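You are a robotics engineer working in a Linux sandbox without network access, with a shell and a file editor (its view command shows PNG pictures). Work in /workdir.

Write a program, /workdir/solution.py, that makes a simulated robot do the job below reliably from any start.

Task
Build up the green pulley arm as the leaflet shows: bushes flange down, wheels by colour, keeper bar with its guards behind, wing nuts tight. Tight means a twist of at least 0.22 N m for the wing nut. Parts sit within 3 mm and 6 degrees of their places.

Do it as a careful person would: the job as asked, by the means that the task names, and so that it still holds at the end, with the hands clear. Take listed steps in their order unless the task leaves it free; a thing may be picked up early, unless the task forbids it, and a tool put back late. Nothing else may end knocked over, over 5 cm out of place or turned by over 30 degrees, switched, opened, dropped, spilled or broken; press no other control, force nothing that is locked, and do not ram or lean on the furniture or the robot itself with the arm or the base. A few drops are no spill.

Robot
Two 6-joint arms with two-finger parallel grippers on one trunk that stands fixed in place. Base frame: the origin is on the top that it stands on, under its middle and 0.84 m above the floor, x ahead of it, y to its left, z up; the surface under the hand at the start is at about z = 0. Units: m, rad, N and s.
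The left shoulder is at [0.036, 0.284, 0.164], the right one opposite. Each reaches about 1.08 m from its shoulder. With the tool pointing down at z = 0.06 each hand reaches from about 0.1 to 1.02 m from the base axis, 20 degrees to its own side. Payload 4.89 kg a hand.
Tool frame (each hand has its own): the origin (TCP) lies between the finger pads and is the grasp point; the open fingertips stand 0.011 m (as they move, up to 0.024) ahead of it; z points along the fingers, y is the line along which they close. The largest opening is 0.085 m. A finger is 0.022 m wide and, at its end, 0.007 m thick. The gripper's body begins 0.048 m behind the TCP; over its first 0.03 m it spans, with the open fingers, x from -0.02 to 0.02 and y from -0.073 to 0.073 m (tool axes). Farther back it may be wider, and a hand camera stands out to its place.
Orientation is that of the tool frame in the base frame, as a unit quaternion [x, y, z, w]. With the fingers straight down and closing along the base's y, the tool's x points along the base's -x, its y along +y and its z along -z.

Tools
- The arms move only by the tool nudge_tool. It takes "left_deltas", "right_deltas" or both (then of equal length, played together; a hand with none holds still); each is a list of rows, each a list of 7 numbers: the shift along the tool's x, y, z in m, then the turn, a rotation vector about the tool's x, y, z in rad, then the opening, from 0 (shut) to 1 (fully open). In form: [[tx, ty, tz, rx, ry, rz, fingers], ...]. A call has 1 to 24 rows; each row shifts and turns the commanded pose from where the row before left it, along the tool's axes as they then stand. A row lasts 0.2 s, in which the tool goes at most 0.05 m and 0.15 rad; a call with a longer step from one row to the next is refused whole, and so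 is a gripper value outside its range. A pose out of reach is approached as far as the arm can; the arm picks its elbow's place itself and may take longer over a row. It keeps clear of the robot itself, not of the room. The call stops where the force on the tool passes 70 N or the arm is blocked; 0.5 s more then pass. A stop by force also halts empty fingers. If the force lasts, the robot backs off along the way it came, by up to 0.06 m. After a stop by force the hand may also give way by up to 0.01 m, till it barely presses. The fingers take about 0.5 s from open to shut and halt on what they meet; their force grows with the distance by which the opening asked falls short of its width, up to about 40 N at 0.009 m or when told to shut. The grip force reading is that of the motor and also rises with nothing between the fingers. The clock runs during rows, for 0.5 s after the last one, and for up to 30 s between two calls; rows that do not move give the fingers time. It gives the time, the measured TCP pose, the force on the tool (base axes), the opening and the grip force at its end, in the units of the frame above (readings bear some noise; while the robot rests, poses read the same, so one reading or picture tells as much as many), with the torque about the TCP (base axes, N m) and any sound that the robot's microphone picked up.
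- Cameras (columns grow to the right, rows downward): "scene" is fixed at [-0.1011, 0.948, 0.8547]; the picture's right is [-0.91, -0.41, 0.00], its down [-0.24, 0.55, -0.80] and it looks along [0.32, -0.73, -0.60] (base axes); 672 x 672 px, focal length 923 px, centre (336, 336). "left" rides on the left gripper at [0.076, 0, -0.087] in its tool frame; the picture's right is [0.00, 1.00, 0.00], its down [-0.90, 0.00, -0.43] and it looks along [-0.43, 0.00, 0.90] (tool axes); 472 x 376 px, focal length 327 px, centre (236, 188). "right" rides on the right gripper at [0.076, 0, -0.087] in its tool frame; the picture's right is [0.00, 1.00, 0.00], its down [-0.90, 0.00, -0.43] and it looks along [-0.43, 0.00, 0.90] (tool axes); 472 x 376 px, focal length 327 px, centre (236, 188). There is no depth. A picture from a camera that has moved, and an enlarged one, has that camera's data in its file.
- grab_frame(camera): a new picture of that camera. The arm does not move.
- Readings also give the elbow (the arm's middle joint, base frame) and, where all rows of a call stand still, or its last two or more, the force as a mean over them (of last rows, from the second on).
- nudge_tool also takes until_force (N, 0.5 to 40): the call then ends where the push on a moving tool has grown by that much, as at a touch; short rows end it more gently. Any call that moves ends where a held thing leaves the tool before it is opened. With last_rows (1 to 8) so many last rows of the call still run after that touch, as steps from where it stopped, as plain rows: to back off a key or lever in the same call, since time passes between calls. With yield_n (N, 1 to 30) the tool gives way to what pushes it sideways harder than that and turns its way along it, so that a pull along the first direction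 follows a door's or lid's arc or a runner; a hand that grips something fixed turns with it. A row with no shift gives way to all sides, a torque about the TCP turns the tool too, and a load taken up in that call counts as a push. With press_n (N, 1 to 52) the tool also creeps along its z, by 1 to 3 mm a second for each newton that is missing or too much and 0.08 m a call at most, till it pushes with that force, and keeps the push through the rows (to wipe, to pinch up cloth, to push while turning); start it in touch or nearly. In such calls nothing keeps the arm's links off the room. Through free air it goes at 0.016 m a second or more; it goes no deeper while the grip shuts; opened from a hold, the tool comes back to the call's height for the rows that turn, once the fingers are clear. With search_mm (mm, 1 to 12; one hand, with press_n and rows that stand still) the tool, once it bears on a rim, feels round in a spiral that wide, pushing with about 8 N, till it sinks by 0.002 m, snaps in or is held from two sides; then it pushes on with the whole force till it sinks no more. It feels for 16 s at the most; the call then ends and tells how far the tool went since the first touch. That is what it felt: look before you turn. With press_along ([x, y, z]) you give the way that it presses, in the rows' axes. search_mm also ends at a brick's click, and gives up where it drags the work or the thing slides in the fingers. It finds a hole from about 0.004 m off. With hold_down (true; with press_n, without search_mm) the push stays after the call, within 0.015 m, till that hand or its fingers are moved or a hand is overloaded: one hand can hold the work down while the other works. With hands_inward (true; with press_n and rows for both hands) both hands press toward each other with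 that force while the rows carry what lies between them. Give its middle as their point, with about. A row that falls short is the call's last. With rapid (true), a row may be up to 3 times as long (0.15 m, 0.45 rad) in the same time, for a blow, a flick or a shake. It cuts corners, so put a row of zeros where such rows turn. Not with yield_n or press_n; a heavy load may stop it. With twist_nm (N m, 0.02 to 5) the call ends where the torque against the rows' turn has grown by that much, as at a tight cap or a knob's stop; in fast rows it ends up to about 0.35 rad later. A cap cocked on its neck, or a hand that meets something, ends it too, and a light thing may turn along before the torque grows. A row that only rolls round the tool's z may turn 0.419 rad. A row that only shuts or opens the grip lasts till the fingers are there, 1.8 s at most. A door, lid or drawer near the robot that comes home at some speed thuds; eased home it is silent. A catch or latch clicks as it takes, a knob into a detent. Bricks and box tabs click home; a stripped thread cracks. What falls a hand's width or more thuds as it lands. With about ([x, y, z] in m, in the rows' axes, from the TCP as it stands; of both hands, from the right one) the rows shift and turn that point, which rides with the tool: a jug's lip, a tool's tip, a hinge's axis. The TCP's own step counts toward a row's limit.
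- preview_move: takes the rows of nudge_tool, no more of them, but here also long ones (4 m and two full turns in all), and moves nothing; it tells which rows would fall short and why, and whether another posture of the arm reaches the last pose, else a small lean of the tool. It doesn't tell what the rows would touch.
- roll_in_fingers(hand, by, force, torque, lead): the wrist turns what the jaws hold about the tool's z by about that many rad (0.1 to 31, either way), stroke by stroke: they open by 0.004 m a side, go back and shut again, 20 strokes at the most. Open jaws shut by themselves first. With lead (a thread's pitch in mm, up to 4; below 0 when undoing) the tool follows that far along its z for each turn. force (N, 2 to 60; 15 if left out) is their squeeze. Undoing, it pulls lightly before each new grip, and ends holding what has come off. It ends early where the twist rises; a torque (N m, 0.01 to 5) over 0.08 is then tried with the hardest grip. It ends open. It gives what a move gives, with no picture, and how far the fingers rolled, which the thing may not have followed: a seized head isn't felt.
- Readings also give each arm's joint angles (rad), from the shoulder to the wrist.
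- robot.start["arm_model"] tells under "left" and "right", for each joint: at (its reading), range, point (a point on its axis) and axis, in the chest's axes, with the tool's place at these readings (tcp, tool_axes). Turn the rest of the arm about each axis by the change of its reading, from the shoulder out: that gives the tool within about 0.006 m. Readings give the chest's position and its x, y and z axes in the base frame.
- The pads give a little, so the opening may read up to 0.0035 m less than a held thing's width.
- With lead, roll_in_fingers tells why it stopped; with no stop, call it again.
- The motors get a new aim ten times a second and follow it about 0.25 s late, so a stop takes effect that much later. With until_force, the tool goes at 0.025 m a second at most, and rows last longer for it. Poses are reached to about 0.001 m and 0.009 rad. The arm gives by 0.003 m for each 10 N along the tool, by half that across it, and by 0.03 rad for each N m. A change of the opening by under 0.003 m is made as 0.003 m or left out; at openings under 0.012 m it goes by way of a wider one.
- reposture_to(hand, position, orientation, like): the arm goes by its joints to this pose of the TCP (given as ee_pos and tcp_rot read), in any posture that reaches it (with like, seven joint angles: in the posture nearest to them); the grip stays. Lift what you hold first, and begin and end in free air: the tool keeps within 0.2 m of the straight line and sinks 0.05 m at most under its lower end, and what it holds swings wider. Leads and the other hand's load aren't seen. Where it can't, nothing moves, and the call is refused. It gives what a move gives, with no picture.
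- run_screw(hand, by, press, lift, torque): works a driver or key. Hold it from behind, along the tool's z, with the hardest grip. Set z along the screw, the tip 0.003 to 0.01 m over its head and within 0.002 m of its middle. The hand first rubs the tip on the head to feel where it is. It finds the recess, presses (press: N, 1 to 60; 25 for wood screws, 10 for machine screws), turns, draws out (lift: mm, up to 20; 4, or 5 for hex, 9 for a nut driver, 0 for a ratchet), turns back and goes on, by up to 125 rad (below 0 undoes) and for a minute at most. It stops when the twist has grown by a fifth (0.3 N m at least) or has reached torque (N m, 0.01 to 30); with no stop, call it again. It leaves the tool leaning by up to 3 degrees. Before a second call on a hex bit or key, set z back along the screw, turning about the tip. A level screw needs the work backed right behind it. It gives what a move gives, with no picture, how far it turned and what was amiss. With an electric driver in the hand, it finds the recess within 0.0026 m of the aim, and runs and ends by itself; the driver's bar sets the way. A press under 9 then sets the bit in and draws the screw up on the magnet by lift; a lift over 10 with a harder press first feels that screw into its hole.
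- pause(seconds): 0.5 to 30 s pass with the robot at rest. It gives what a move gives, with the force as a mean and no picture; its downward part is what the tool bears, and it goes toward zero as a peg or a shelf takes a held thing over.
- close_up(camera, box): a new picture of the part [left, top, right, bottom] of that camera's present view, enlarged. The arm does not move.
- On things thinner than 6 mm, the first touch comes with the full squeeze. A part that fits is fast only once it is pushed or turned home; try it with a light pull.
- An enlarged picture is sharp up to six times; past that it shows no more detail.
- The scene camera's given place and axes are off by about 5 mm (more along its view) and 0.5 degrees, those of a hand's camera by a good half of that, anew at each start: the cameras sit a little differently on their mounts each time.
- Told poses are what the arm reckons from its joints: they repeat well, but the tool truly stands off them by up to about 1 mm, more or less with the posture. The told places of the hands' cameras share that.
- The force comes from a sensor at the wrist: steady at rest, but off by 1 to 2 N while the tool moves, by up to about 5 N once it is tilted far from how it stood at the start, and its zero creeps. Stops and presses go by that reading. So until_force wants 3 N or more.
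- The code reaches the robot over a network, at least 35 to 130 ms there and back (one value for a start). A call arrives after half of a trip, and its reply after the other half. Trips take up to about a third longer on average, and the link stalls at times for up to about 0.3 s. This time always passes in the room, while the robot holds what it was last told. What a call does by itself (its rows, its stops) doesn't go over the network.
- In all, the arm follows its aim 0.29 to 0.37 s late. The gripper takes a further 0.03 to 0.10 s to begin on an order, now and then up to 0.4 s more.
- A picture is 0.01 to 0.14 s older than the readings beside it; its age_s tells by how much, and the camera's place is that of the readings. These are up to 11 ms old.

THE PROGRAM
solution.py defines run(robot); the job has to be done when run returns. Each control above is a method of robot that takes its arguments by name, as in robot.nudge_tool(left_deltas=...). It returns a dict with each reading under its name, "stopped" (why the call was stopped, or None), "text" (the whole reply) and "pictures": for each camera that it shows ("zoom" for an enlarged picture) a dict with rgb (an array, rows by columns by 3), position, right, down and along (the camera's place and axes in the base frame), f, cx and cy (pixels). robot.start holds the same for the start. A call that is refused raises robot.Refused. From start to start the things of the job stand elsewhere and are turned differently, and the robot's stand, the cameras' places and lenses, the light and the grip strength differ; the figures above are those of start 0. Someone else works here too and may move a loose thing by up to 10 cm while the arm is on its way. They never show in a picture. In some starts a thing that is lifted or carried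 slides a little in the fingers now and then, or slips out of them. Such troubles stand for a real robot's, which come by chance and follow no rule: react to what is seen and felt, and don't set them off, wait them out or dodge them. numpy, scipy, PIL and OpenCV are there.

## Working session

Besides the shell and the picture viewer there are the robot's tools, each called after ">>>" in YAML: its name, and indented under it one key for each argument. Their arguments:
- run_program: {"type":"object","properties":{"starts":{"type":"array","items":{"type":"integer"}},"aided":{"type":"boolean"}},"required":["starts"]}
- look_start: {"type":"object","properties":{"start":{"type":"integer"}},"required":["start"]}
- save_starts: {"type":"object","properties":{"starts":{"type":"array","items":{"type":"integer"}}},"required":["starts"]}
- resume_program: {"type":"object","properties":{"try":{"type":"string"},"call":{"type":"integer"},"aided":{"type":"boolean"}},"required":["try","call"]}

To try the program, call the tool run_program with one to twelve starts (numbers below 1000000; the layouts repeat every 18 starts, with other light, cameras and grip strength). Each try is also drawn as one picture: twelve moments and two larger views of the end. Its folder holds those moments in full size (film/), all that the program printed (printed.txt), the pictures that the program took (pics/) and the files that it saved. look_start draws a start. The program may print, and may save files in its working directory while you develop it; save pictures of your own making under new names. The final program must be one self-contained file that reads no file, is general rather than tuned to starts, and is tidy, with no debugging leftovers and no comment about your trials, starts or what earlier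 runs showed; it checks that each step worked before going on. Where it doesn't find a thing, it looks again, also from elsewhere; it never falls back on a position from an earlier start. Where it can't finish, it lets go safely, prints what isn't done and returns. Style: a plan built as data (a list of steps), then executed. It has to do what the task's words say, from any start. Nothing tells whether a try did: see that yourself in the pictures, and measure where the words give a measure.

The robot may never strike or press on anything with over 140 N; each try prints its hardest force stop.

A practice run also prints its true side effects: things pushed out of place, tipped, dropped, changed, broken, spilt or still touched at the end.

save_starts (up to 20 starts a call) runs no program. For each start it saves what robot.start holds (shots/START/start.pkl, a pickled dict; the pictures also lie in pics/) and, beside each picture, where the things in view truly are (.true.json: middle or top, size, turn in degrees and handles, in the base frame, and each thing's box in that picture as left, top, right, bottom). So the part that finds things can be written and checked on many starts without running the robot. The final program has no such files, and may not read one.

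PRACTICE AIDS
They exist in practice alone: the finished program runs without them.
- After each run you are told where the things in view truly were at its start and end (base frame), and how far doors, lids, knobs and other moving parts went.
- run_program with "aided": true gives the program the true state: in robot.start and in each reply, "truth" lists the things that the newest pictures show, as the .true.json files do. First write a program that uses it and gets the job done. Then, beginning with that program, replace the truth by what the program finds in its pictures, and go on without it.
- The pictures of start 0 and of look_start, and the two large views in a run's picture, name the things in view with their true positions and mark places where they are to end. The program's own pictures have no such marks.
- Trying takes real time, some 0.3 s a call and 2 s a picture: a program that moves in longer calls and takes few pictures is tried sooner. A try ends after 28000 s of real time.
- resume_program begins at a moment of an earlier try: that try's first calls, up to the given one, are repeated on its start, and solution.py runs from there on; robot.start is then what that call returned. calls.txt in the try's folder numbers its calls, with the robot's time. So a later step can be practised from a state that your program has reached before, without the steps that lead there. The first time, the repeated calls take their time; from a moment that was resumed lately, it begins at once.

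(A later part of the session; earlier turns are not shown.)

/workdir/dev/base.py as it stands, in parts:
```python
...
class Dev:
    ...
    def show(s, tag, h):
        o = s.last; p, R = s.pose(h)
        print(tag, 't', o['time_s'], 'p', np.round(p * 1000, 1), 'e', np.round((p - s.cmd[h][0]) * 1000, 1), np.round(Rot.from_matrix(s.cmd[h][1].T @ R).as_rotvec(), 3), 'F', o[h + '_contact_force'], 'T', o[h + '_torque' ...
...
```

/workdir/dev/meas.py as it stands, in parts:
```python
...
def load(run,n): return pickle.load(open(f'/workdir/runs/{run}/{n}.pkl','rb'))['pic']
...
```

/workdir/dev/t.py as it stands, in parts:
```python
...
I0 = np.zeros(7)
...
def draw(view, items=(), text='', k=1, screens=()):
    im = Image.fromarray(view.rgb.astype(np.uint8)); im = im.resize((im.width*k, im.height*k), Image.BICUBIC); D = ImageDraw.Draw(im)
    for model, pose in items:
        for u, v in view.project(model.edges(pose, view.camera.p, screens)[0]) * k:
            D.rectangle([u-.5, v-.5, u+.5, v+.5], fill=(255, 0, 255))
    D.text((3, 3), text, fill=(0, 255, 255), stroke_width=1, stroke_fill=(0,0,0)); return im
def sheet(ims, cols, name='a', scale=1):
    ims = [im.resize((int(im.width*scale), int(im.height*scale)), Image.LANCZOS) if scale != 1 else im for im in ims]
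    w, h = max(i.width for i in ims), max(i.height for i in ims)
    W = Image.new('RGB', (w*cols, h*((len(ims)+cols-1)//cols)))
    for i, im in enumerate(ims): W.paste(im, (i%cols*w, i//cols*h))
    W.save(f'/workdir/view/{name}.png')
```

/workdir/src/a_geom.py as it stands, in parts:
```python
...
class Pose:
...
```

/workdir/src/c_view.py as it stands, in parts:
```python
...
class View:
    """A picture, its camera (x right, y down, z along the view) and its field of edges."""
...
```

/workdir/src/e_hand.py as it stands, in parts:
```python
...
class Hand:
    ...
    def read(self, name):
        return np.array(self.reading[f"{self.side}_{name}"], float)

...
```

>>> run_program:
  starts: [7,13,16]
  aided: true

```text
start 7: the program ran to its end; ended at 109 s after 91 calls; force stops 0; side effects: none; picture: runs/014_start7/film.png
truly, at the start (base frame, m): green pulley arm middle [0.232, 0.006, 0.043], turned -90.0 degrees; brass bush middle [0.348, 0.24, 0.015], turned -90.0 degrees; red pulley wheel middle [0.43, -0.141, 0.012], turned -90.0 degrees; brass bush middle [0.348, 0.19, 0.015], turned -90.0 degrees; yellow pulley wheel middle [0.43, 0.233, 0.012], turned -90.0 degrees; brass bush middle [0.433, 0.09, 0.015], turned -90.0 degrees; white pulley wheel middle [0.43, -0.223, 0.012], turned -90.0 degrees; brass bush middle [0.433, 0.035, 0.015], turned -90.0 degrees; blue pulley wheel middle [0.43, 0.151, 0.012], turned -90.0 degrees; black keeper bar middle [0.356, 0.005, 0.018], turned -90.0 degrees; wing nut middle [0.433, -0.025, 0.015], turned -180.0 degrees; wing nut middle [0.349, -0.186, 0.012], turned 85.0 degrees; wing nut middle [0.348, -0.231, 0.015], turned -180.0 degrees; lid middle [0.617, -0.343, 0.18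], turned 110.0 degrees; lid middle [0.725, -0.371, 0.17], turned 84.0 degrees; spray bottle trigger middle [0.65, 0.184, 0.225], turned to -0.0 degrees (shut 0.0, open 20.0)
truly, at the end (base frame, m): green pulley arm middle [0.232, 0.006, 0.043], turned -90.0 degrees; brass bush middle [0.348, 0.24, 0.015], turned -90.0 degrees; red pulley wheel middle [0.43, -0.141, 0.012], turned -90.0 degrees; brass bush middle [0.232, 0.094, 0.035], turned -90.0 degrees; yellow pulley wheel middle [0.43, 0.233, 0.012], turned -90.0 degrees; brass bush middle [0.433, 0.09, 0.015], turned -90.0 degrees; white pulley wheel middle [0.43, -0.223, 0.012], turned -90.0 degrees; brass bush middle [0.232, 0.013, 0.035], turned -90.0 degrees; blue pulley wheel middle [0.43, 0.151, 0.012], turned -90.0 degrees; black keeper bar middle [0.356, 0.005, 0.018], turned -90.0 degrees; wing nut middle [0.433, -0.025, 0.015], turned -180.0 degrees; wing nut middle [0.433, -0.083, 0.015], turned -180.0 degrees; wing nut middle [0.349, -0.186, 0.012], turned 85.0 degrees; wing nut middle [0.348, -0.231, 0.015], turned -180.0 degrees; bag sealer arm middle [0.48, -0.457, 0.159], turned to -0.0 degrees (shut 0.0, open 24.0); stud press lever middle [0.456, 0.41, 0.322], turned to -0.0 degrees (shut 0.0, open 38.0)
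truly, parts that move: spray bottle trigger turns from 0 (shut) to 20 (open) degrees: -0 at the start, -0 to -0 on the way, -0 at the end; bag sealer arm turns from 0 (shut) to 24 (open) degrees: -0 at the start, -0 to -0 on the way, -0 at the end; stud press lever turns from 0 (shut) to 38 (open) degrees: -0 at the start, -0 to -0 on the way, -0 at the end
[109s #91] The pulley arm is built up.
time 109.3 cpu 4

start 13: the program ran to its end; ended at 101 s after 88 calls; force stops 0; side effects: none; picture: runs/014_start13/film.png
truly, at the start (base frame, m): green pulley arm middle [0.182, 0.005, 0.043], turned -90.0 degrees; brass bush middle [0.298, 0.24, 0.015], turned -90.0 degrees; red pulley wheel middle [0.38, -0.141, 0.012], turned -90.0 degrees; brass bush middle [0.298, 0.19, 0.015], turned -90.0 degrees; yellow pulley wheel middle [0.38, 0.233, 0.012], turned -90.0 degrees; brass bush middle [0.383, 0.09, 0.015], turned -90.0 degrees; white pulley wheel middle [0.385, -0.242, 0.012], turned 73.0 degrees; brass bush middle [0.383, 0.035, 0.015], turned -90.0 degrees; blue pulley wheel middle [0.38, 0.151, 0.012], turned -90.0 degrees; black keeper bar middle [0.306, 0.005, 0.018], turned -90.0 degrees; wing nut middle [0.383, -0.025, 0.015], turned 180.0 degrees; wing nut middle [0.383, -0.083, 0.015], turned -180.0 degrees; wing nut middle [0.298, -0.173, 0.015], turned 180.0 degrees; wing nut middle [0.298, -0.231, 0.015], turned 180.0 degrees; spray bottle trigger middle [0.6, 0.183, 0.225], turned to -0.0 degrees (shut 0.0, open 20.0); lid middle [0.556, -0.343, 0.18], turned 95.0 degrees
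truly, at the end (base frame, m): green pulley arm middle [0.182, 0.006, 0.043], turned -90.0 degrees; brass bush middle [0.298, 0.24, 0.015], turned -90.0 degrees; red pulley wheel middle [0.38, -0.141, 0.012], turned -90.0 degrees; brass bush middle [0.182, 0.094, 0.035], turned -81.0 degrees; yellow pulley wheel middle [0.38, 0.233, 0.012], turned -90.0 degrees; brass bush middle [0.383, 0.09, 0.015], turned -90.0 degrees; white pulley wheel middle [0.385, -0.242, 0.012], turned 73.0 degrees; brass bush middle [0.182, 0.014, 0.035], turned -90.0 degrees; blue pulley wheel middle [0.38, 0.151, 0.012], turned -90.0 degrees; black keeper bar middle [0.306, 0.005, 0.018], turned -90.0 degrees; wing nut middle [0.383, -0.025, 0.015], turned 180.0 degrees; wing nut middle [0.383, -0.083, 0.015], turned 180.0 degrees; wing nut middle [0.298, -0.173, 0.015], turned 180.0 degrees; wing nut middle [0.298, -0.231, 0.015], turned 180.0 degrees; bag sealer arm middle [0.43, -0.458, 0.159], turned to -0.0 degrees (shut 0.0, open 24.0); spray bottle trigger middle [0.6, 0.183, 0.225], turned to -0.0 degrees (shut 0.0, open 20.0)
truly, parts that move: spray bottle trigger turns from 0 (shut) to 20 (open) degrees: -0 at the start, -0 to -0 on the way, -0 at the end; bag sealer arm turns from 0 (shut) to 24 (open) degrees: -0 at the start, -0 to -0 on the way, -0 at the end
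[100s #88] The pulley arm is built up.
time 100.5 cpu 3

start 16: the program ran to its end; ended at 222 s after 173 calls; force stops 0; side effects: none; picture: runs/014_start16/film.png
truly, at the start (base frame, m): green pulley arm middle [0.232, 0.005, 0.043], turned -90.0 degrees; brass bush middle [0.348, 0.24, 0.015], turned -90.0 degrees; red pulley wheel middle [0.43, -0.141, 0.012], turned -90.0 degrees; brass bush middle [0.348, 0.19, 0.015], turned -90.0 degrees; yellow pulley wheel middle [0.43, 0.233, 0.012], turned -90.0 degrees; brass bush middle [0.433, 0.09, 0.015], turned -90.0 degrees; white pulley wheel middle [0.419, -0.23, 0.012], turned -47.0 degrees; brass bush middle [0.433, 0.035, 0.015], turned -90.0 degrees; blue pulley wheel middle [0.43, 0.151, 0.012], turned -90.0 degrees; black keeper bar middle [0.356, 0.005, 0.018], turned -90.0 degrees; wing nut middle [0.433, -0.025, 0.015], turned 180.0 degrees; wing nut middle [0.433, -0.083, 0.015], turned -180.0 degrees; wing nut middle [0.348, -0.173, 0.015], turned 180.0 degrees; wing nut middle [0.348, -0.231, 0.015], turned 180.0 degrees; lid middle [0.638, -0.344, 0.18], turned 92.0 degrees; lid middle [0.718, -0.363, 0.17], turned 82.0 degrees
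truly, at the end (base frame, m): green pulley arm middle [0.232, 0.005, 0.043], turned -90.0 degrees; brass bush middle [0.348, 0.239, 0.015], turned -90.0 degrees; red pulley wheel middle [0.43, -0.141, 0.012], turned -90.0 degrees; brass bush middle [0.348, 0.19, 0.015], turned -90.0 degrees; yellow pulley wheel middle [0.43, 0.233, 0.012], turned -90.0 degrees; brass bush middle [0.349, 0.24, 0.037], turned -90.0 degrees; white pulley wheel middle [0.419, -0.23, 0.012], turned -47.0 degrees; brass bush middle [0.348, 0.24, 0.059], turned -90.0 degrees; blue pulley wheel middle [0.43, 0.151, 0.012], turned -90.0 degrees; black keeper bar middle [0.356, 0.005, 0.018], turned -90.0 degrees; wing nut middle [0.433, -0.025, 0.015], turned 180.0 degrees; wing nut middle [0.433, -0.083, 0.015], turned 180.0 degrees; wing nut middle [0.348, -0.173, 0.015], turned 180.0 degrees; wing nut middle [0.348, -0.231, 0.015], turned 180.0 degrees; bag sealer arm middle [0.48, -0.458, 0.159], turned to -0.0 degrees (shut 0.0, open 24.0); stud press lever middle [0.456, 0.41, 0.322], turned to -0.0 degrees (shut 0.0, open 38.0)
truly, parts that move: spray bottle trigger turns from 0 (shut) to 20 (open) degrees: -0 at the start, -0 to -0 on the way, -0 at the end; stud press lever turns from 0 (shut) to 38 (open) degrees: -0 at the start, -0 to -0 on the way, -0 at the end; bag sealer arm turns from 0 (shut) to 24 (open) degrees: -0 at the start, -0 to -0 on the way, -0 at the end
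[19s #18] calibrate the camera: the left hand did not get through: stopped in row 3 (left hand): the arm was blocked (forearm on something outside); the commanded pose is now the measured one
[21s #19] calibrate the camera: the left hand did not get through: stopped in row 3 (left hand): the arm was blocked (forearm on something outside); the commanded pose is now the measured one
[69s #57] fit the bush on stud 1: the stud was not found
[104s #80] fit the bush on stud 1: the stud was not found
[139s #103] fit the bush on stud 1: the stud was not found
[173s #126] fit the bush on stud 1: the stud was not found
[200s #150] fit the bush on stud 1: the fingers met something on their way down to the bush
[219s #171] fit the bush on stud 1: the fingers met something on their way down to the bush
[222s #173] Not done: fit the bush on stud 1; fit the bush on stud 2; take the hand away
time 221.9 cpu 13
```

```bash
cd /workdir; cat >> dev/t.py <<'E'
import json, os
def pic(run, n):
    f=glob.glob(f'/workdir/runs/{run}/pics/{n+1:03d}_*.png')[0]
    j=json.load(open(f[:-4]+'.json')); j['rgb']=np.array(Image.open(f).convert('RGB')); return j
def fits(run): return pickle.load(open(f'/workdir/runs/{run}/fits.pkl','rb'))
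E
cat > dev/show.py <<'E'
exec(open('/workdir/dev/t.py').read())
# show.py cols run:n,n,n run:n ...
ims=[]
for a in sys.argv[2:]:
    run,ns=a.split(':'); run=os.path.basename(glob.glob(f'/workdir/runs/{run.split("_")[0]}_start{run.split("_")[1]}')[0]); F=fits(run)
    for n in map(int,ns.split(',')):
        fs=[f for f in F if f[0]==n]
        if not fs: ims.append(draw(View(pic(run,n),I0),[],f'{run} #{n}')); continue
        f=max(fs,key=lambda f:f[4])
        ims.append(draw(View(pic(run,n),f[5]),[(globals()[f[1]],Pose(f[2],f[3]))],f'{run} #{n} {f[7]} {f[4]:.2f}',screens=f[6]))
sheet(ims,int(sys.argv[1]))
E
sed -n 1,95p runs/014_start16/log.txt | cut -c1-190; ls runs/014_start16/pics | head -20 | tr '\n' ' '
```

```text
   0.0 #0 == STEP lift the hands clear
   4.7 #3 move/rise/clear_hands  p [536.  166.6 419.6] ln [ 0. -0.] yw 0.0 j 0.24 F [0.2, -0.2, -0.7] Tz -0.02 w 85.1 
   4.7 #3 == STEP find the pulley arm
   7.1 #4 move/travel/overview  p [299.2  40.6 450.4] ln [-0.2 12.6] yw -0.1 j 0.62 F [1.2, -0.3, -1.2] Tz -0.01 w 85.1 
   7.1 #5   FIT find_strip/find_arm ARM 0.54 [235.9  58.2  -0.5] tilt 0.0 hd -90.1
   7.1 #5 == STEP read the wheels' order from the leaflet
   9.9 #6 move/read_leaflet/g  p [366.4 -42.  339.8] ln [  0.3 -31.4] yw 0.2 j 0.85 F [1.0, 0.6, 0.3] Tz 0.0 w 85.1 
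   9.9 #9 COLOURS ('red', 'yellow', 'white', 'blue')
   9.9 #9 == STEP calibrate the camera
  12.8 #10 move/travel/overview  p [359.8  20.1 450.3] ln [ 0.  12.6] yw -0.1 j 0.58 F [0.7, -0.2, -0.2] Tz -0.03 w 85.1 
  12.8 #12   FIT recognise/survey WHEEL 0.92 [434.4 156.7   6.7] tilt 0.0 hd 0.0
  12.8 #13   FIT recognise/survey WHEEL 0.90 [434.5 239.    7.1] tilt 0.0 hd -0.3
  12.8 #14   FIT recognise/survey WHEEL 0.60 [ 422.9 -224.9    4.2] tilt 0.0 hd -1.3
  12.8 #14   FIT recognise/survey WHEEL 0.19 [ 426.8 -231.    30.8] tilt 88.8 hd 10.0
  12.8 #15   FIT recognise/survey WHEEL 0.89 [ 434.1 -135.9    4.5] tilt 0.0 hd 0.7
  16.8 #16 move/travel/find_part  p [475.3 157.2 125.5] ln [0.2 0.1] yw -0.2 j 0.29 F [1.2, -0.5, 0.1] Tz 0.03 w 68.4 
  16.8 #17   FIT recognise/find_part WHEEL 0.98 [431.1 153.8   6.6] tilt 0.0 hd 0.1
  18.9 #18 move/calibrate/g  p [461.4 165.4 139.1] ln [0.1 0.2] yw -0.7 j 0.27 F [0.7, 0.2, 0.1] Tz -0.02 w 85.1 stopped in row 3 (left hand): the arm was blocked (forearm on something out
  18.9 #18 !! calibrate the camera: the left hand did not get through: stopped in row 3 (left hand): the arm was blocked (forearm on something outside); the commanded pose is now the measure
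  18.9 #18 == STEP calibrate the camera
  20.8 #19 move/travel/find_part  p [458.5 172.4 135.8] ln [0.1 0.3] yw -1.0 j 0.25 F [0.1, 0.4, 0.0] Tz 0.01 w 68.4 stopped in row 3 (left hand): the arm was blocked (forearm on something o
  20.8 #19 !! calibrate the camera: the left hand did not get through: stopped in row 3 (left hand): the arm was blocked (forearm on something outside); the commanded pose is now the measure
  20.8 #19 == STEP calibrate the camera
  23.3 #20 move/travel/find_part  p [ 474.1 -136.3  125.3] ln [-0.   0.3] yw 0.1 j 0.74 F [0.2, 0.3, -0.2] Tz 0.0 w 68.4 
  23.3 #21   FIT recognise/find_part WHEEL 0.97 [ 431.1 -138.3    6.5] tilt 0.0 hd 0.5
  25.1 #22 move/calibrate/g  p [460.9 -88.1 152.7] ln [-0.1 -0.3] yw 0.0 j 0.70 F [0.7, 0.2, -0.4] Tz -0.01 w 85.1 
  28.7 #24 move/calibrate/g  p [ 432.  -137.7   92.2] ln [0.1 0.1] yw 85.7 j 2.28 F [0.9, -0.1, 0.1] Tz 0.01 w 85.1 
  32.6 #26 move/calibrate/g  p [ 450.8 -138.6   89.8] ln [ 0.1 17. ] yw 0.2 j 0.68 F [0.1, -0.1, -0.5] Tz -0.02 w 85.1 
  36.5 #28 move/calibrate/g  p [ 431.8 -138.2   91.9] ln [-0.3  0.2] yw -86.0 j -0.72 F [1.3, 0.5, 0.4] Tz 0.01 w 85.1 
  40.4 #30 move/calibrate/g  p [ 400.3 -138.3   86.1] ln [ -0.1 -25.8] yw 0.1 j 0.90 F [0.8, 0.2, 0.4] Tz 0.01 w 85.1 
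  42.5 #32 move/calibrate/g  p [ 430.6 -178.2  212.5] ln [0.3 0.1] yw 0.0 j 0.83 F [1.2, 0.0, 0.2] Tz -0.03 w 85.1 
  42.5 #33   FIT calibrate/g WHEEL 0.93 [ 431.3 -137.8    5.9] tilt 0.0 hd 0.0
  42.5 #33   FIT calibrate/g WHEEL 0.90 [ 427.2 -139.1    6.7] tilt 0.0 hd 0.0
  42.5 #33   FIT calibrate/g WHEEL 0.97 [ 431.6 -138.     6.7] tilt 0.0 hd 0.0
  42.5 #33   FIT calibrate/g WHEEL 0.89 [ 432.1 -141.7    6.3] tilt 0.0 hd 0.0
  42.5 #33   FIT calibrate/g WHEEL 0.65 [ 429.5 -138.3    6.7] tilt 0.0 hd 0.0
  42.5 #33   FIT calibrate/g WHEEL 0.89 [ 431.9 -137.2    6.9] tilt 0.0 hd 0.0
  42.5 #33   FIT calibrate/g WHEEL 0.92 [ 429.5 -140.6    3.4] tilt 0.0 hd 0.0
  42.5 #33   FIT calibrate/g WHEEL 0.92 [ 429.5 -140.5    3.3] tilt 0.0 hd 0.0
  42.5 #33   FIT calibrate/g WHEEL 0.97 [ 429.5 -140.4    4. ] tilt 0.0 hd 0.0
  42.5 #33   FIT calibrate/g WHEEL 0.91 [ 429.6 -140.8    2.9] tilt 0.0 hd 0.0
  42.5 #33   FIT calibrate/g WHEEL 0.65 [ 430.1 -140.8    3. ] tilt 0.0 hd 0.0
  42.5 #33   FIT calibrate/g WHEEL 0.91 [ 429.7 -140.5    3.2] tilt 0.0 hd 0.0
  42.5 #33 LENS [-1.2 -0.8  2.   9.3 -6.6 -3.6  1.7]
  42.5 #33 == STEP measure the pulley arm
  45.7 #34 move/travel/overview  p [299.6  39.9 449.1] ln [ 0.1 12.5] yw 0.1 j 0.62 F [0.5, -0.6, -1.0] Tz -0.05 w 85.1 
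  45.7 #35   FIT find_strip/find_arm ARM 0.55 [231.1  53.2  -0.1] tilt 0.0 hd -89.9
  45.7 #35 == STEP fit the bush on stud 1
  47.8 #36 move/travel/overview  p [360.1  19.6 450. ] ln [ 0.1 12.5] yw 0.1 j 0.59 F [0.5, -0.6, -0.3] Tz -0.03 w 85.1 
  47.8 #38   FIT recognise/survey BUSH 0.84 [431.5  90.    3.5] tilt 0.0 hd 0.3
  47.8 #39   FIT recognise/survey BUSH 0.83 [346.5 239.9   3. ] tilt 0.0 hd -0.3
  47.8 #40   FIT recognise/survey BUSH 0.83 [346.6 190.    3.3] tilt 0.0 hd 0.1
  47.8 #41   FIT recognise/survey BUSH 0.77 [431.4  35.1   4.8] tilt 0.0 hd 0.6
  51.6 #42 move/travel/find_part  p [387.2 188.4 124.7] ln [-0.2  0. ] yw -0.1 j 0.27 F [0.8, -0.8, 0.2] Tz -0.01 w 30.4 
  51.6 #43   FIT recognise/find_part BUSH 0.89 [347.5 190.3   4.1] tilt 0.0 hd 1.1
  51.6 #43   YAW 0
  52.7 #44 move/travel/take  p [347.4 190.3 124.3] ln [-0.2 -0.1] yw -0.1 j 0.30 F [1.5, -0.4, 0.2] Tz -0.01 w 30.4 
  54.3 #45 move/take/fetch  p [347.2 190.4  75.7] ln [0.2 0.2] yw -0.2 j 0.30 F [0.4, -0.7, 0.7] Tz 0.0 w 30.4 
  54.3 #46   FIT take/fetch BUSH 0.80 [347.4 190.3   4. ] tilt 0.0 hd 1.0
  55.6 #47 move/take/fetch  p [347.1 190.6  63.1] ln [-0.2 -0. ] yw 0.2 j 0.30 F [0.8, -0.5, 1.1] Tz 0.02 w 30.4 
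  58.0 #48 feel/take/fetch {'until_force': 5} p [347.5 190.4  34.6] ln [-0.2 -0. ] yw 0.2 j 0.30 F [0.7, -0.4, 1.1] Tz -0.01 w 30.4 
  59.1 #49 set_jaws/take/fetch  p [347.5 190.4  34.6] ln [-0.2 -0. ] yw 0.2 j 0.30 F [0.7, 0.4, 1.1] Tz 0.0 w 13.6 
  60.3 #50 move/take/fetch  p [347.7 190.4  54.9] ln [-0.2 -0. ] yw 0.2 j 0.30 F [0.9, 0.4, -0.3] Tz -0.03 w 13.6 
  61.5 #51 move/rise/travel  p [347.  190.8 124.6] ln [-0.2 -0. ] yw 0.2 j 0.30 F [0.5, 0.3, -0.4] Tz -0.02 w 13.6 
  63.0 #52 move/travel/hold_over  p [271.2 172.6 124.9] ln [ 0.2 -0. ] yw 0.0 j 0.44 F [0.7, -0.6, -0.3] Tz 0.0 w 13.6 
  63.0 #53   FIT measure_stud/hold_over STUD_END 0.11 [236.6 173.1  62. ] tilt 0.0 hd 0.0
  65.9 #54 move/travel/overview  p [299.8  40.5 450.5] ln [ 0.1 12.5] yw 0.0 j 0.62 F [0.7, 0.2, -0.5] Tz -0.03 w 13.6 
  65.9 #55   FIT find_strip/find_arm ARM 0.53 [230.7  53.5  -0.4] tilt 0.0 hd -90.0
  69.3 #56 move/travel/hold_over  p [270.7 173.  124.4] ln [-0.2  0.3] yw -0.0 j 0.43 F [1.0, -0.2, 0.3] Tz 0.0 w 13.6 
  69.3 #57   FIT measure_stud/hold_over STUD_END 0.11 [236.6 172.7  62. ] tilt 0.0 hd 0.0
  69.3 #57 !! fit the bush on stud 1: the stud was not found
  70.6 #58 move/travel/let_go  p [347.4 189.9 125.5] ln [-0.  -0.2] yw -0.1 j 0.30 F [0.3, 0.4, -0.1] Tz 0.0 w 13.6 
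  76.1 #59 feel/let_go/<module> {'until_force': 5} p [347.3 189.8  65.6] ln [ 0.  -0.2] yw 0.5 j 0.31 F [0.2, -1.1, -0.4] Tz 0.02 w 13.6 
  79.6 #60 feel/let_go/<module> {'until_force': 5} p [347.6 189.9  34.4] ln [ 0.  -0.2] yw 0.5 j 0.31 F [0.8, -0.4, 1.0] Tz 0.01 w 13.6 stopped in row 15 (left hand): the force on the tool c
  80.8 #61 set_jaws/let_go/<module>  p [347.6 189.9  34.4] ln [ 0.  -0.2] yw 0.5 j 0.31 F [0.3, -0.2, 0.4] Tz 0.01 w 29.3 
  82.2 #62 move/rise/let_go  p [347.2 189.9 125.1] ln [-0.1 -0.3] yw 0.5 j 0.31 F [0.5, -0.3, 0.0] Tz -0.02 w 29.3 
  82.2 #62 == STEP fit the bush on stud 1
  83.8 #63 move/travel/seen_on_stud  p [270.6 174.  125.1] ln [-0.1 -0.1] yw -0.1 j 0.43 F [1.5, -0.8, 0.5] Tz 0.0 w 29.3 
  83.8 #64   FIT seen_on_stud/fit_part BUSH 0.13 [232.1 173.2  57.4] tilt 0.6 hd -0.1
  85.7 #65 move/travel/find_part  p [386.6 239.9 124.4] ln [-0.1  0. ] yw -0.1 j 0.13 F [0.0, -0.6, 0.3] Tz 0.0 w 29.3 
  85.7 #66   FIT recognise/find_part BUSH 0.89 [347.6 240.2   3.9] tilt 0.0 hd 1.1
  85.7 #66   YAW 0
  86.8 #67 move/travel/take  p [348.4 239.9 125.5] ln [ 0.5 -0. ] yw -0.1 j 0.16 F [1.1, -0.1, -0.4] Tz 0.01 w 29.3 
  88.4 #68 move/take/fetch  p [346.7 239.8  74.9] ln [-0.1 -0.1] yw -0.1 j 0.15 F [0.6, 0.3, 0.6] Tz 0.02 w 29.3 
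  88.4 #69   FIT take/fetch BUSH 0.76 [347.5 240.    4.1] tilt 0.0 hd 1.0
  89.7 #70 move/take/fetch  p [347.5 240.2  63.1] ln [-0.2  0.3] yw 0.3 j 0.15 F [0.4, -0.6, 0.5] Tz -0.01 w 29.3 
  92.1 #71 feel/take/fetch {'until_force': 5} p [347.7 240.2  34.9] ln [-0.2  0.3] yw 0.3 j 0.15 F [0.7, -0.3, 0.7] Tz 0.02 w 29.3 
  93.3 #72 set_jaws/take/fetch  p [347.7 240.2  34.9] ln [-0.2  0.3] yw 0.3 j 0.15 F [0.9, -0.7, 0.8] Tz 0.02 w 13.6 
  94.6 #73 move/take/fetch  p [347.3 240.3  55.2] ln [-0.2  0.3] yw 0.3 j 0.15 F [0.3, -0.2, -0.8] Tz -0.02 w 13.6 
  95.8 #74 move/rise/travel  p [347.3 240.1 124.8] ln [-0.2  0.3] yw 0.3 j 0.15 F [0.9, -0.7, 0.0] Tz -0.02 w 13.6 
  97.6 #75 move/travel/hold_over  p [271.1 173.6 124.7] ln [0.  0.2] yw -0.2 j 0.43 F [0.8, -0.3, -0.2] Tz -0.02 w 13.6 
  97.6 #76   FIT measure_stud/hold_over STUD_END 0.10 [236.8 173.1  62. ] tilt 0.0 hd 0.0
 100.5 #77 move/travel/overview  p [298.7  39.5 450.4] ln [ 0.1 12.3] yw 0.2 j 0.63 F [0.5, -0.3, 0.4] Tz -0.02 w 13.6 
 100.5 #78   FIT find_strip/find_arm ARM 0.55 [230.8  53.4  -0.7] tilt 0.0 hd -90.0
 103.8 #79 move/travel/hold_over  p [270.3 173.5 124.7] ln [0.1 0.2] yw 0.2 j 0.44 F [1.5, -0.3, 0.3] Tz 0.01 w 13.6 
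000_left.json 000_left.png 000_right.json 000_right.png 000_scene.json 000_scene.png 006_left.json 006_left.png 008_zoom.json 008_zoom.png 009_zoom.json 009_zoom.png 010_zoom.json 010_zoom.png 013_left.json 013_left.png 014_zoom.json 014_zoom.png 015_zoom.json 015_zoom.png 
```

```bash
cd /workdir && ls && wc -l src/*.py dev/*.py && cat build.sh && cat src/a_geom.py src/b_models.py src/c_view.py
```

```text
build.sh
dev
pics
runs
shots
solution.py
src
start0
view
   82 src/a_geom.py
  141 src/b_models.py
  143 src/c_view.py
  166 src/d_find.py
  149 src/e_hand.py
  459 src/f_job.py
   35 src/g_plan.py
   94 dev/base.py
   48 dev/c1.py
   16 dev/e1.py
   26 dev/e10.py
   13 dev/e2.py
   30 dev/e3.py
   48 dev/e4.py
   51 dev/e5.py
   34 dev/e6.py
   31 dev/e7.py
   42 dev/e8.py
   44 dev/e9.py
   61 dev/hooks.py
   13 dev/meas.py
   12 dev/multi.py
   13 dev/sheet.py
   11 dev/show.py
   26 dev/t.py
   14 dev/v1.py
   46 dev/v2.py
   14 dev/v3.py
   21 dev/v4.py
   13 dev/v5.py
   17 dev/v6.py
   11 dev/v7.py
    1 dev/x1.py
 1925 total
#!/bin/bash
# build.sh [extra dev files]
cd /workdir; cat src/[a-z]_*.py "$@" > solution.py; python3 -c "exec(open('/workdir/solution.py').read().replace(\"open('log.txt', 'w', buffering=1)\",'None'))"
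"""Builds up the green pulley arm: bushes, wheels, keeper bar and wing nuts.

The left hand does the work and finds everything with its own camera, by fitting
wire models of the parts to the edges in its pictures. Units: m, rad, N.
"""
import math
from dataclasses import dataclass

import cv2
import numpy as np
from scipy.optimize import least_squares
from scipy.spatial import ConvexHull
from scipy.spatial.transform import Rotation

# ---------------------------------------------------------------- geometry

MM = 0.001
UP = np.array([0.0, 0.0, 1.0])
DOWN = np.diag([-1.0, 1.0, -1.0])  # fingers straight down, closing along the base's y


def turn(vector):
    return Rotation.from_rotvec(vector).as_matrix()


def turn_vector(matrix):
    return Rotation.from_matrix(matrix).as_rotvec()


def rx(angle):
    return turn([angle, 0, 0])


def ry(angle):
    return turn([0, angle, 0])


def rz(angle):
    return turn([0, 0, angle])


def unit(vectors):
    return vectors / (np.linalg.norm(vectors, axis=-1, keepdims=True) + 1e-12)


def wrap(angle, period=2 * math.pi):
    return (angle + period / 2) % period - period / 2


def heading(vector):
    return math.atan2(vector[1], vector[0])


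def level_gap(a, b):
    return float(np.linalg.norm(np.asarray(a)[:2] - np.asarray(b)[:2]))


def at_height(point, z):
    return np.array([point[0], point[1], z])


@dataclass
class Pose:
    p: np.ndarray
    R: np.ndarray

    def __matmul__(self, other):
        return Pose(self.p + self.R @ other.p, self.R @ other.R)

    def inverse(self):
        return Pose(-self.R.T @ self.p, self.R.T)

    def place(self, points):
        return np.asarray(points, float) @ self.R.T + self.p

    def shifted(self, shift):
        return Pose(self.p + shift, self.R)

    @property
    def tilt(self):
        return math.acos(np.clip(self.R[2, 2], -1, 1))


# ---------------------------------------------------------------- wire models

def circle(radius, z, x=0.0, count=24):
    angles = np.arange(count) * 2 * math.pi / count
    return np.column_stack([x + radius * np.cos(angles), radius * np.sin(angles), np.full(count, z)])


def lathe(*profile, x=0.0):
    """The corners of a convex turned body, from (radius, z) pairs."""
    return np.vstack([circle(radius, z, x) for radius, z in profile])


def block(xs, ys, zs):
    return np.array([(x, y, z) for x in xs for y in ys for z in zs], float)


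def face_planes(corners):
    return np.unique(ConvexHull(corners).equations.round(7), axis=0)


def hidden(points, eye, solids):
    """Which points have one of the convex solids between them and the eye."""
    ways = unit(eye - points)
    blocked = np.zeros(len(points), bool)
    for planes in solids:
        depth = points @ planes[:, :3].T + planes[:, 3] + 0.1 * MM
        rate = ways @ planes[:, :3].T
        reach = -depth / np.where(np.abs(rate) < 1e-9, 1e-9, rate)
        enter = np.where(rate < 0, reach, 0).max(axis=1)
        leave = np.where(rate >= 0, reach, np.inf).min(axis=1)
        blocked |= leave > np.maximum(enter, 0)
    return blocked


class Model:
    """A part as convex solids and ring marks (given in mm), and the edges that it shows to an eye."""

    def __init__(self, solids, rings=(), spacing=1.0):
        self.pieces = [corners * MM for corners in solids]
        self.corners = np.vstack(self.pieces)
        self.solids = [face_planes(corners) for corners in self.pieces]
        rows = []
        for corners in solids:
            hull = ConvexHull(corners)
            for face, neighbours in enumerate(hull.neighbors):
                for k, other in enumerate(neighbours):
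                    left, right = hull.equations[[face, other], :3]
                    a, b = corners[np.delete(hull.simplices[face], k)]
                    if other < face or left @ right > 0.999:
                        continue
                    count = max(1, round(np.linalg.norm(b - a) / spacing))
                    for share in (np.arange(count) + 0.5) / count:
                        point = a + share * (b - a)
                        rows.append((point, point, unit(b - a), left, right, left @ right < 0.8))
        for radius, z, face_z, x in rings:
            normal = UP if face_z > 0 else -UP
            for point in circle(radius, z, x, max(16, round(2 * math.pi * radius / spacing))):
                way = unit(np.array([-point[1], point[0] - x, 0]))
                rows.append((point, at_height(point, face_z), way, normal, normal, True))
        points, probes, self.ways, self.left, self.right, self.sharp = map(np.array, zip(*rows))
        self.points, self.probes = points * MM, probes * MM

    def edges(self, pose, eye, screens=()):
        """Points and directions (base frame) of the edges seen from the eye, past the screens."""
        local_eye = pose.inverse().place(eye)
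        sight = local_eye - self.points
        left, right = (sight * self.left).sum(1) > 0, (sight * self.right).sum(1) > 0
        shown = np.flatnonzero((left != right) | (left & self.sharp))
        shown = shown[~hidden(self.probes[shown], local_eye, self.solids)]
        points, ways = pose.place(self.points[shown]), self.ways[shown] @ pose.R.T
        free = ~hidden(points, eye, screens)
        return points[free], ways[free]


def wing(side):
    outline = [(6.4, 10), (6.4, 1.8), (8, 1.8), (12, 3), (19.4, 12), (19.4, 17.8), (18.4, 20), (16.3, 21),
               (13.4, 21), (11.9, 20)]
    return np.array([(side * r, y, z) for r, z in outline for y in (-1.95, 1.95)])


STATIONS = (-120, -40, 40, 120)  # mm along the row of studs, from the wall plate to the free end
STUD_TOP = 62 * MM
BEAM_TOP = 24 * MM

BUSH = Model([lathe((10.5, 0), (11, 0.5), (11, 2.5), (10.5, 3)), lathe((6.8, 3), (6.8, 21.4), (6.25, 22))],
             [(4.9, 22, 22, 0), (4.35, 21.4, 22, 0), (4.9, 0, 0, 0)])
WHEEL = Model([lathe((28, 0.5), (28, 1.3)), lathe((28, 14.6), (27.7, 16))],
              [(r, z, 16, 0) for r, z in ((22.4, 16), (21, 14.1), (13.45, 14.1), (12, 16), (8.1, 16), (7.1, 15))],
              spacing=2.5)
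NUT = Model([lathe((8, 0), (8.4, 0.8), (8.4, 9.2), (8, 10)), wing(1), wing(-1)],
            [(4.85, 10, 10, 0), (4.25, 9.4, 10, 0), (4.85, 0, 0, 0)])
BAR = Model([block((-138, 138), (-13, 13), (0, 8))]
            + [block((x - 6, x + 6), (12, 35), (0, 8)) for x in STATIONS]
            + [block((x - 6, x + 6), (31, 35), (-14, 1)) for x in STATIONS],
            [(4.7, 8, 8, x) for x in STATIONS], spacing=3)
STUD_END = Model([lathe((4, -1.2), (2.95, 0))], spacing=0.8)
ARM = Model([block((-210, 150), (-20, 20), (0, 24)), block((-215, -210), (-42, 42), (0, 85))]
            + [lathe((4, 24), (4, 62), x=x) for x in STATIONS], spacing=4)


@dataclass(frozen=True, eq=False)
class Kind:
    """A kind of part. Heights are taken from its underside, when it stands as it is to be fitted."""
    name: str
    model: Model
    width: float  # between the fingers
    opening: float  # of the fingers round it, before and after the grip
    tips: float  # height of the fingertips in the grip
    field: float  # width of a picture that shows it with its surroundings
    seat: float  # height of its underside over the bench once it is home
    press_gap: float  # opening of the fingers when they press it home
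    press_face: float  # height of the face that they press on
    standing: tuple = ()  # its poses when it stands on a level surface at the origin
    lying: tuple = ()  # and when it has fallen over
    lying_width: float = 0.0  # between the fingers, when it is taken lying
    lying_grip: float = 0.0  # how far along its axis it is taken then


def resting(model, attitudes, headings, period=2 * math.pi):
    """Poses that rest on the plane z = 0 with their middle over the origin."""
    poses = []
    for attitude in attitudes:
        for angle in np.arange(headings) * period / headings:
            R = rz(angle) @ attitude
            corners = model.corners @ R.T
            middle = R @ (model.corners.min(0) + model.corners.max(0)) / 2
            poses.append(Pose(-at_height(middle, corners[:, 2].min()), R))
    return tuple(poses)


UPRIGHT, ON_SIDE = np.eye(3), rx(math.pi / 2)
BUSHES = Kind("bush", BUSH, 13.6 * MM, 30 * MM, 6.5 * MM, 0.10, 24 * MM, 17 * MM, 3 * MM,
              resting(BUSH, [UPRIGHT], 1), resting(BUSH, [rx(0.22) @ ON_SIDE], 30), 13.6 * MM, 16 * MM)
WHEELS = Kind("wheel", WHEEL, 56 * MM, 68 * MM, 2.5 * MM, 0.14, 27 * MM, 30 * MM, 16 * MM,
              resting(WHEEL, [UPRIGHT], 1), resting(WHEEL, [ON_SIDE], 24, math.pi), 56 * MM, 8 * MM)
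BARS = Kind("keeper bar", BAR, 26 * MM, 46 * MM, 0.0, 0.30, 46 * MM, 12 * MM, 8 * MM)
NUTS = Kind("wing nut", NUT, 16.8 * MM, 34 * MM, 2.5 * MM, 0.11, 54 * MM, 0.0, 0.0,
            resting(NUT, [UPRIGHT], 18, math.pi),
            resting(NUT, [ON_SIDE @ rz(roll) for roll in (0, 0.3, -0.3)], 36), 39 * MM, 18 * MM)


# ---------------------------------------------------------------- pictures and model fitting

def sample(image, uv):
    """The image's values at the pixel places uv (rows x columns x 2); zero outside."""
    uv = (uv - 0.5).astype(np.float32)
    parts = [cv2.remap(image, uv[i:i + 30000], None, cv2.INTER_LINEAR) for i in range(0, len(uv), 30000)]
    return np.concatenate(parts)


class View:
    """A picture, its camera (x right, y down, z along the view) and its field of edges."""

    def __init__(self, picture, lens):
        axes = np.column_stack([picture["right"], picture["down"], picture["along"]])
        self.told = Pose(np.array(picture["position"], float), axes)
        self.told_f = float(picture["f"])
        self.correct(lens)
        self.rgb = np.asarray(picture["rgb"], np.float32)
        self.centre = np.array([picture["cx"], picture["cy"]], float)
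        self.size = np.array(self.rgb.shape[1::-1])
        smooth = cv2.GaussianBlur(np.log(self.rgb + 40), (0, 0), 1.0)
        gx, gy = (cv2.Sobel(smooth, cv2.CV_32F, *order) / 8 for order in ((1, 0), (0, 1)))
        xx, yy, xy = (gx * gx).sum(2), (gy * gy).sum(2), (gx * gy).sum(2)
        self.tensor = np.dstack([xx - yy, 2 * xy, xx + yy])
        self.faint = 6 * float(np.median(xx + yy)) + 0.008 ** 2

    def correct(self, lens):
        """lens: the camera's shift (3) and turn (3) on its mount, and the share by which its focal length is off."""
        self.camera = self.told @ Pose(lens[:3], turn(lens[3:6]))
        self.f = self.told_f * (1 + lens[6])

    def project(self, points):
        local = (np.asarray(points) - self.camera.p) @ self.camera.R
        return self.centre + self.f * local[..., :2] / np.maximum(local[..., 2:], 1e-3)

    def scale(self, point):
        """Pixels for each metre at a point."""
        return self.f / max((point - self.camera.p) @ self.camera.R[:, 2], 1e-3)

    def shows(self, points, margin=0):
        uv = self.project(points)
        return np.all((uv >= margin) & (uv <= self.size - margin), axis=-1)

    def on_level(self, uv, z):
        """Where the rays through the pixels meet the level plane at height z."""
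        uv = np.asarray(uv, float)
        rays = np.concatenate([(uv - self.centre) / self.f, np.ones_like(uv[..., :1])], -1) @ self.camera.R.T
        return self.camera.p + rays * (z - self.camera.p[2]) / rays[..., 2:]

    def normals(self, points, ways):
        along = unit(self.project(points + ways * 1e-4) - self.project(points))
        return np.column_stack([-along[:, 1], along[:, 0]])

    def edge_field(self, blur):
        """Edge direction as a double angle, of length 1 on a clear edge, spread over blur pixels."""
        field = self.tensor[..., :2] / (self.tensor[..., 2:] + 4 * self.faint)
        return cv2.GaussianBlur(field, (0, 0), blur)

    def edge_offsets(self, uv, normals, reach):
        """How far along its normal the best edge within reach lies from each place, and how clear it is."""
        offsets = np.arange(-math.ceil(reach) - 1, math.ceil(reach) + 2, dtype=float)
        values = sample(self.tensor, uv[:, None] + normals[:, None] * offsets[:, None])
        across = (values[..., :2] * double_angle(normals)[:, None]).sum(2)
        strength = np.sqrt(np.maximum(across + values[..., 2], 0) / 2)
        before, middle, after = strength[:, :-2], strength[:, 1:-1], strength[:, 2:]
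        clear = np.maximum(across / (values[..., 2] + self.faint), 0)[:, 1:-1] ** 2
        clear = clear * ((middle >= before) & (middle > after))
        place = offsets[1:-1] + np.clip(0.5 * (before - after) / (before - 2 * middle + after - 1e-9), -0.5, 0.5)
        best = np.argmax(clear * np.sqrt(middle) * np.exp(-1.5 * (place / reach) ** 2), axis=1)
        rows = np.arange(len(uv))
        return place[rows, best], clear[rows, best]


def double_angle(normals):
    return np.column_stack([normals[:, 0] ** 2 - normals[:, 1] ** 2, 2 * normals[:, 0] * normals[:, 1]])


def level_grid(radius, step):
    line = np.arange(-math.ceil(radius / step), math.ceil(radius / step) + 1) * step
    shifts = np.array([(x, y, 0.0) for x in line for y in line])
    return shifts[np.linalg.norm(shifts, axis=1) <= radius + step / 2]


def search(view, model, poses, shifts, blur, screens=(), keep=3):
    """The best few of the poses, each under the one of the shifts that lays most of its edges on the picture's."""
    field = view.edge_field(max(0.8, blur * view.scale(poses[0].p)))
    found = []
    for pose in poses:
        points, ways = model.edges(pose, view.camera.p, screens)
        if len(points) < 8:
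            continue
        some = np.linspace(0, len(points) - 1, min(len(points), 260)).astype(int)
        directions = double_angle(view.normals(points[some], ways[some]))
        values = sample(field, view.project(points[some] + shifts[:, None]))
        scores = np.einsum("spk,pk->s", values, directions) / len(some)
        found.append((scores.max(), pose.shifted(shifts[scores.argmax()])))
    return [pose for _, pose in sorted(found, key=lambda pair: -pair[0])[:keep]]


@dataclass
class Fit:
    pose: Pose
    score: float  # the share of the model's edges that the picture bears out


def refine(views, model, start, freedom, screens=(), reach=1.5 * MM):
    """Pulls a pose onto the pictures' edges. freedom: how far it may shift along and turn about the base axes."""
    freedom = np.asarray(freedom, float)
    pose, moved, score = start, np.zeros(6), 0.0
    for share in (1, 0.8, 0.6, 0.45, 0.3, 0.2, 0.2, 0.2):
        rows, misses, weights, votes = [], [], [], []
        for view in views:
            points, ways = model.edges(pose, view.camera.p, screens)
            inside = view.shows(points, 3)
            points, ways = points[inside], ways[inside]
            if len(points) < 8:
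                continue
            scale = view.scale(points.mean(0))
            span = max(1.5, share * reach * scale)
            uv, normals = view.project(points), view.normals(points, ways)
            offsets, clear = view.edge_offsets(uv, normals, span)
            slopes = np.column_stack([((view.project(points + 1e-5 * axis) - uv) * normals).sum(1) / 1e-5
                                      for axis in np.eye(3)])
            rows.append(np.hstack([slopes, np.cross(points - pose.p, slopes)]) / span)
            misses.append(offsets / span)
            weights.append(clear / (1 + (2 * offsets / span) ** 2))
            votes.append(np.minimum(1, 1.5 * clear) * (np.abs(offsets) < span))
        if not rows:
            return Fit(start, 0.0)
        slopes, miss, weight = np.vstack(rows) * freedom, np.concatenate(misses), np.concatenate(weights)
        step = np.linalg.solve(slopes.T @ (slopes * weight[:, None]) + np.eye(6), slopes.T @ (weight * miss) - moved)
        moved += step
        pose = Pose(start.p + (moved * freedom)[:3], turn((moved * freedom)[3:]) @ start.R)
        score = float(np.concatenate(votes).mean())
    return Fit(pose, score)


def fit(view, model, poses, shifts, freedom, blur=0.5 * MM, screens=(), keep=3):
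    fits = [refine([view], model, pose, freedom, screens, 3 * blur)
            for pose in search(view, model, poses, shifts, blur, screens, keep)]
    return max(fits, key=lambda found: found.score, default=Fit(poses[0], 0.0))
```

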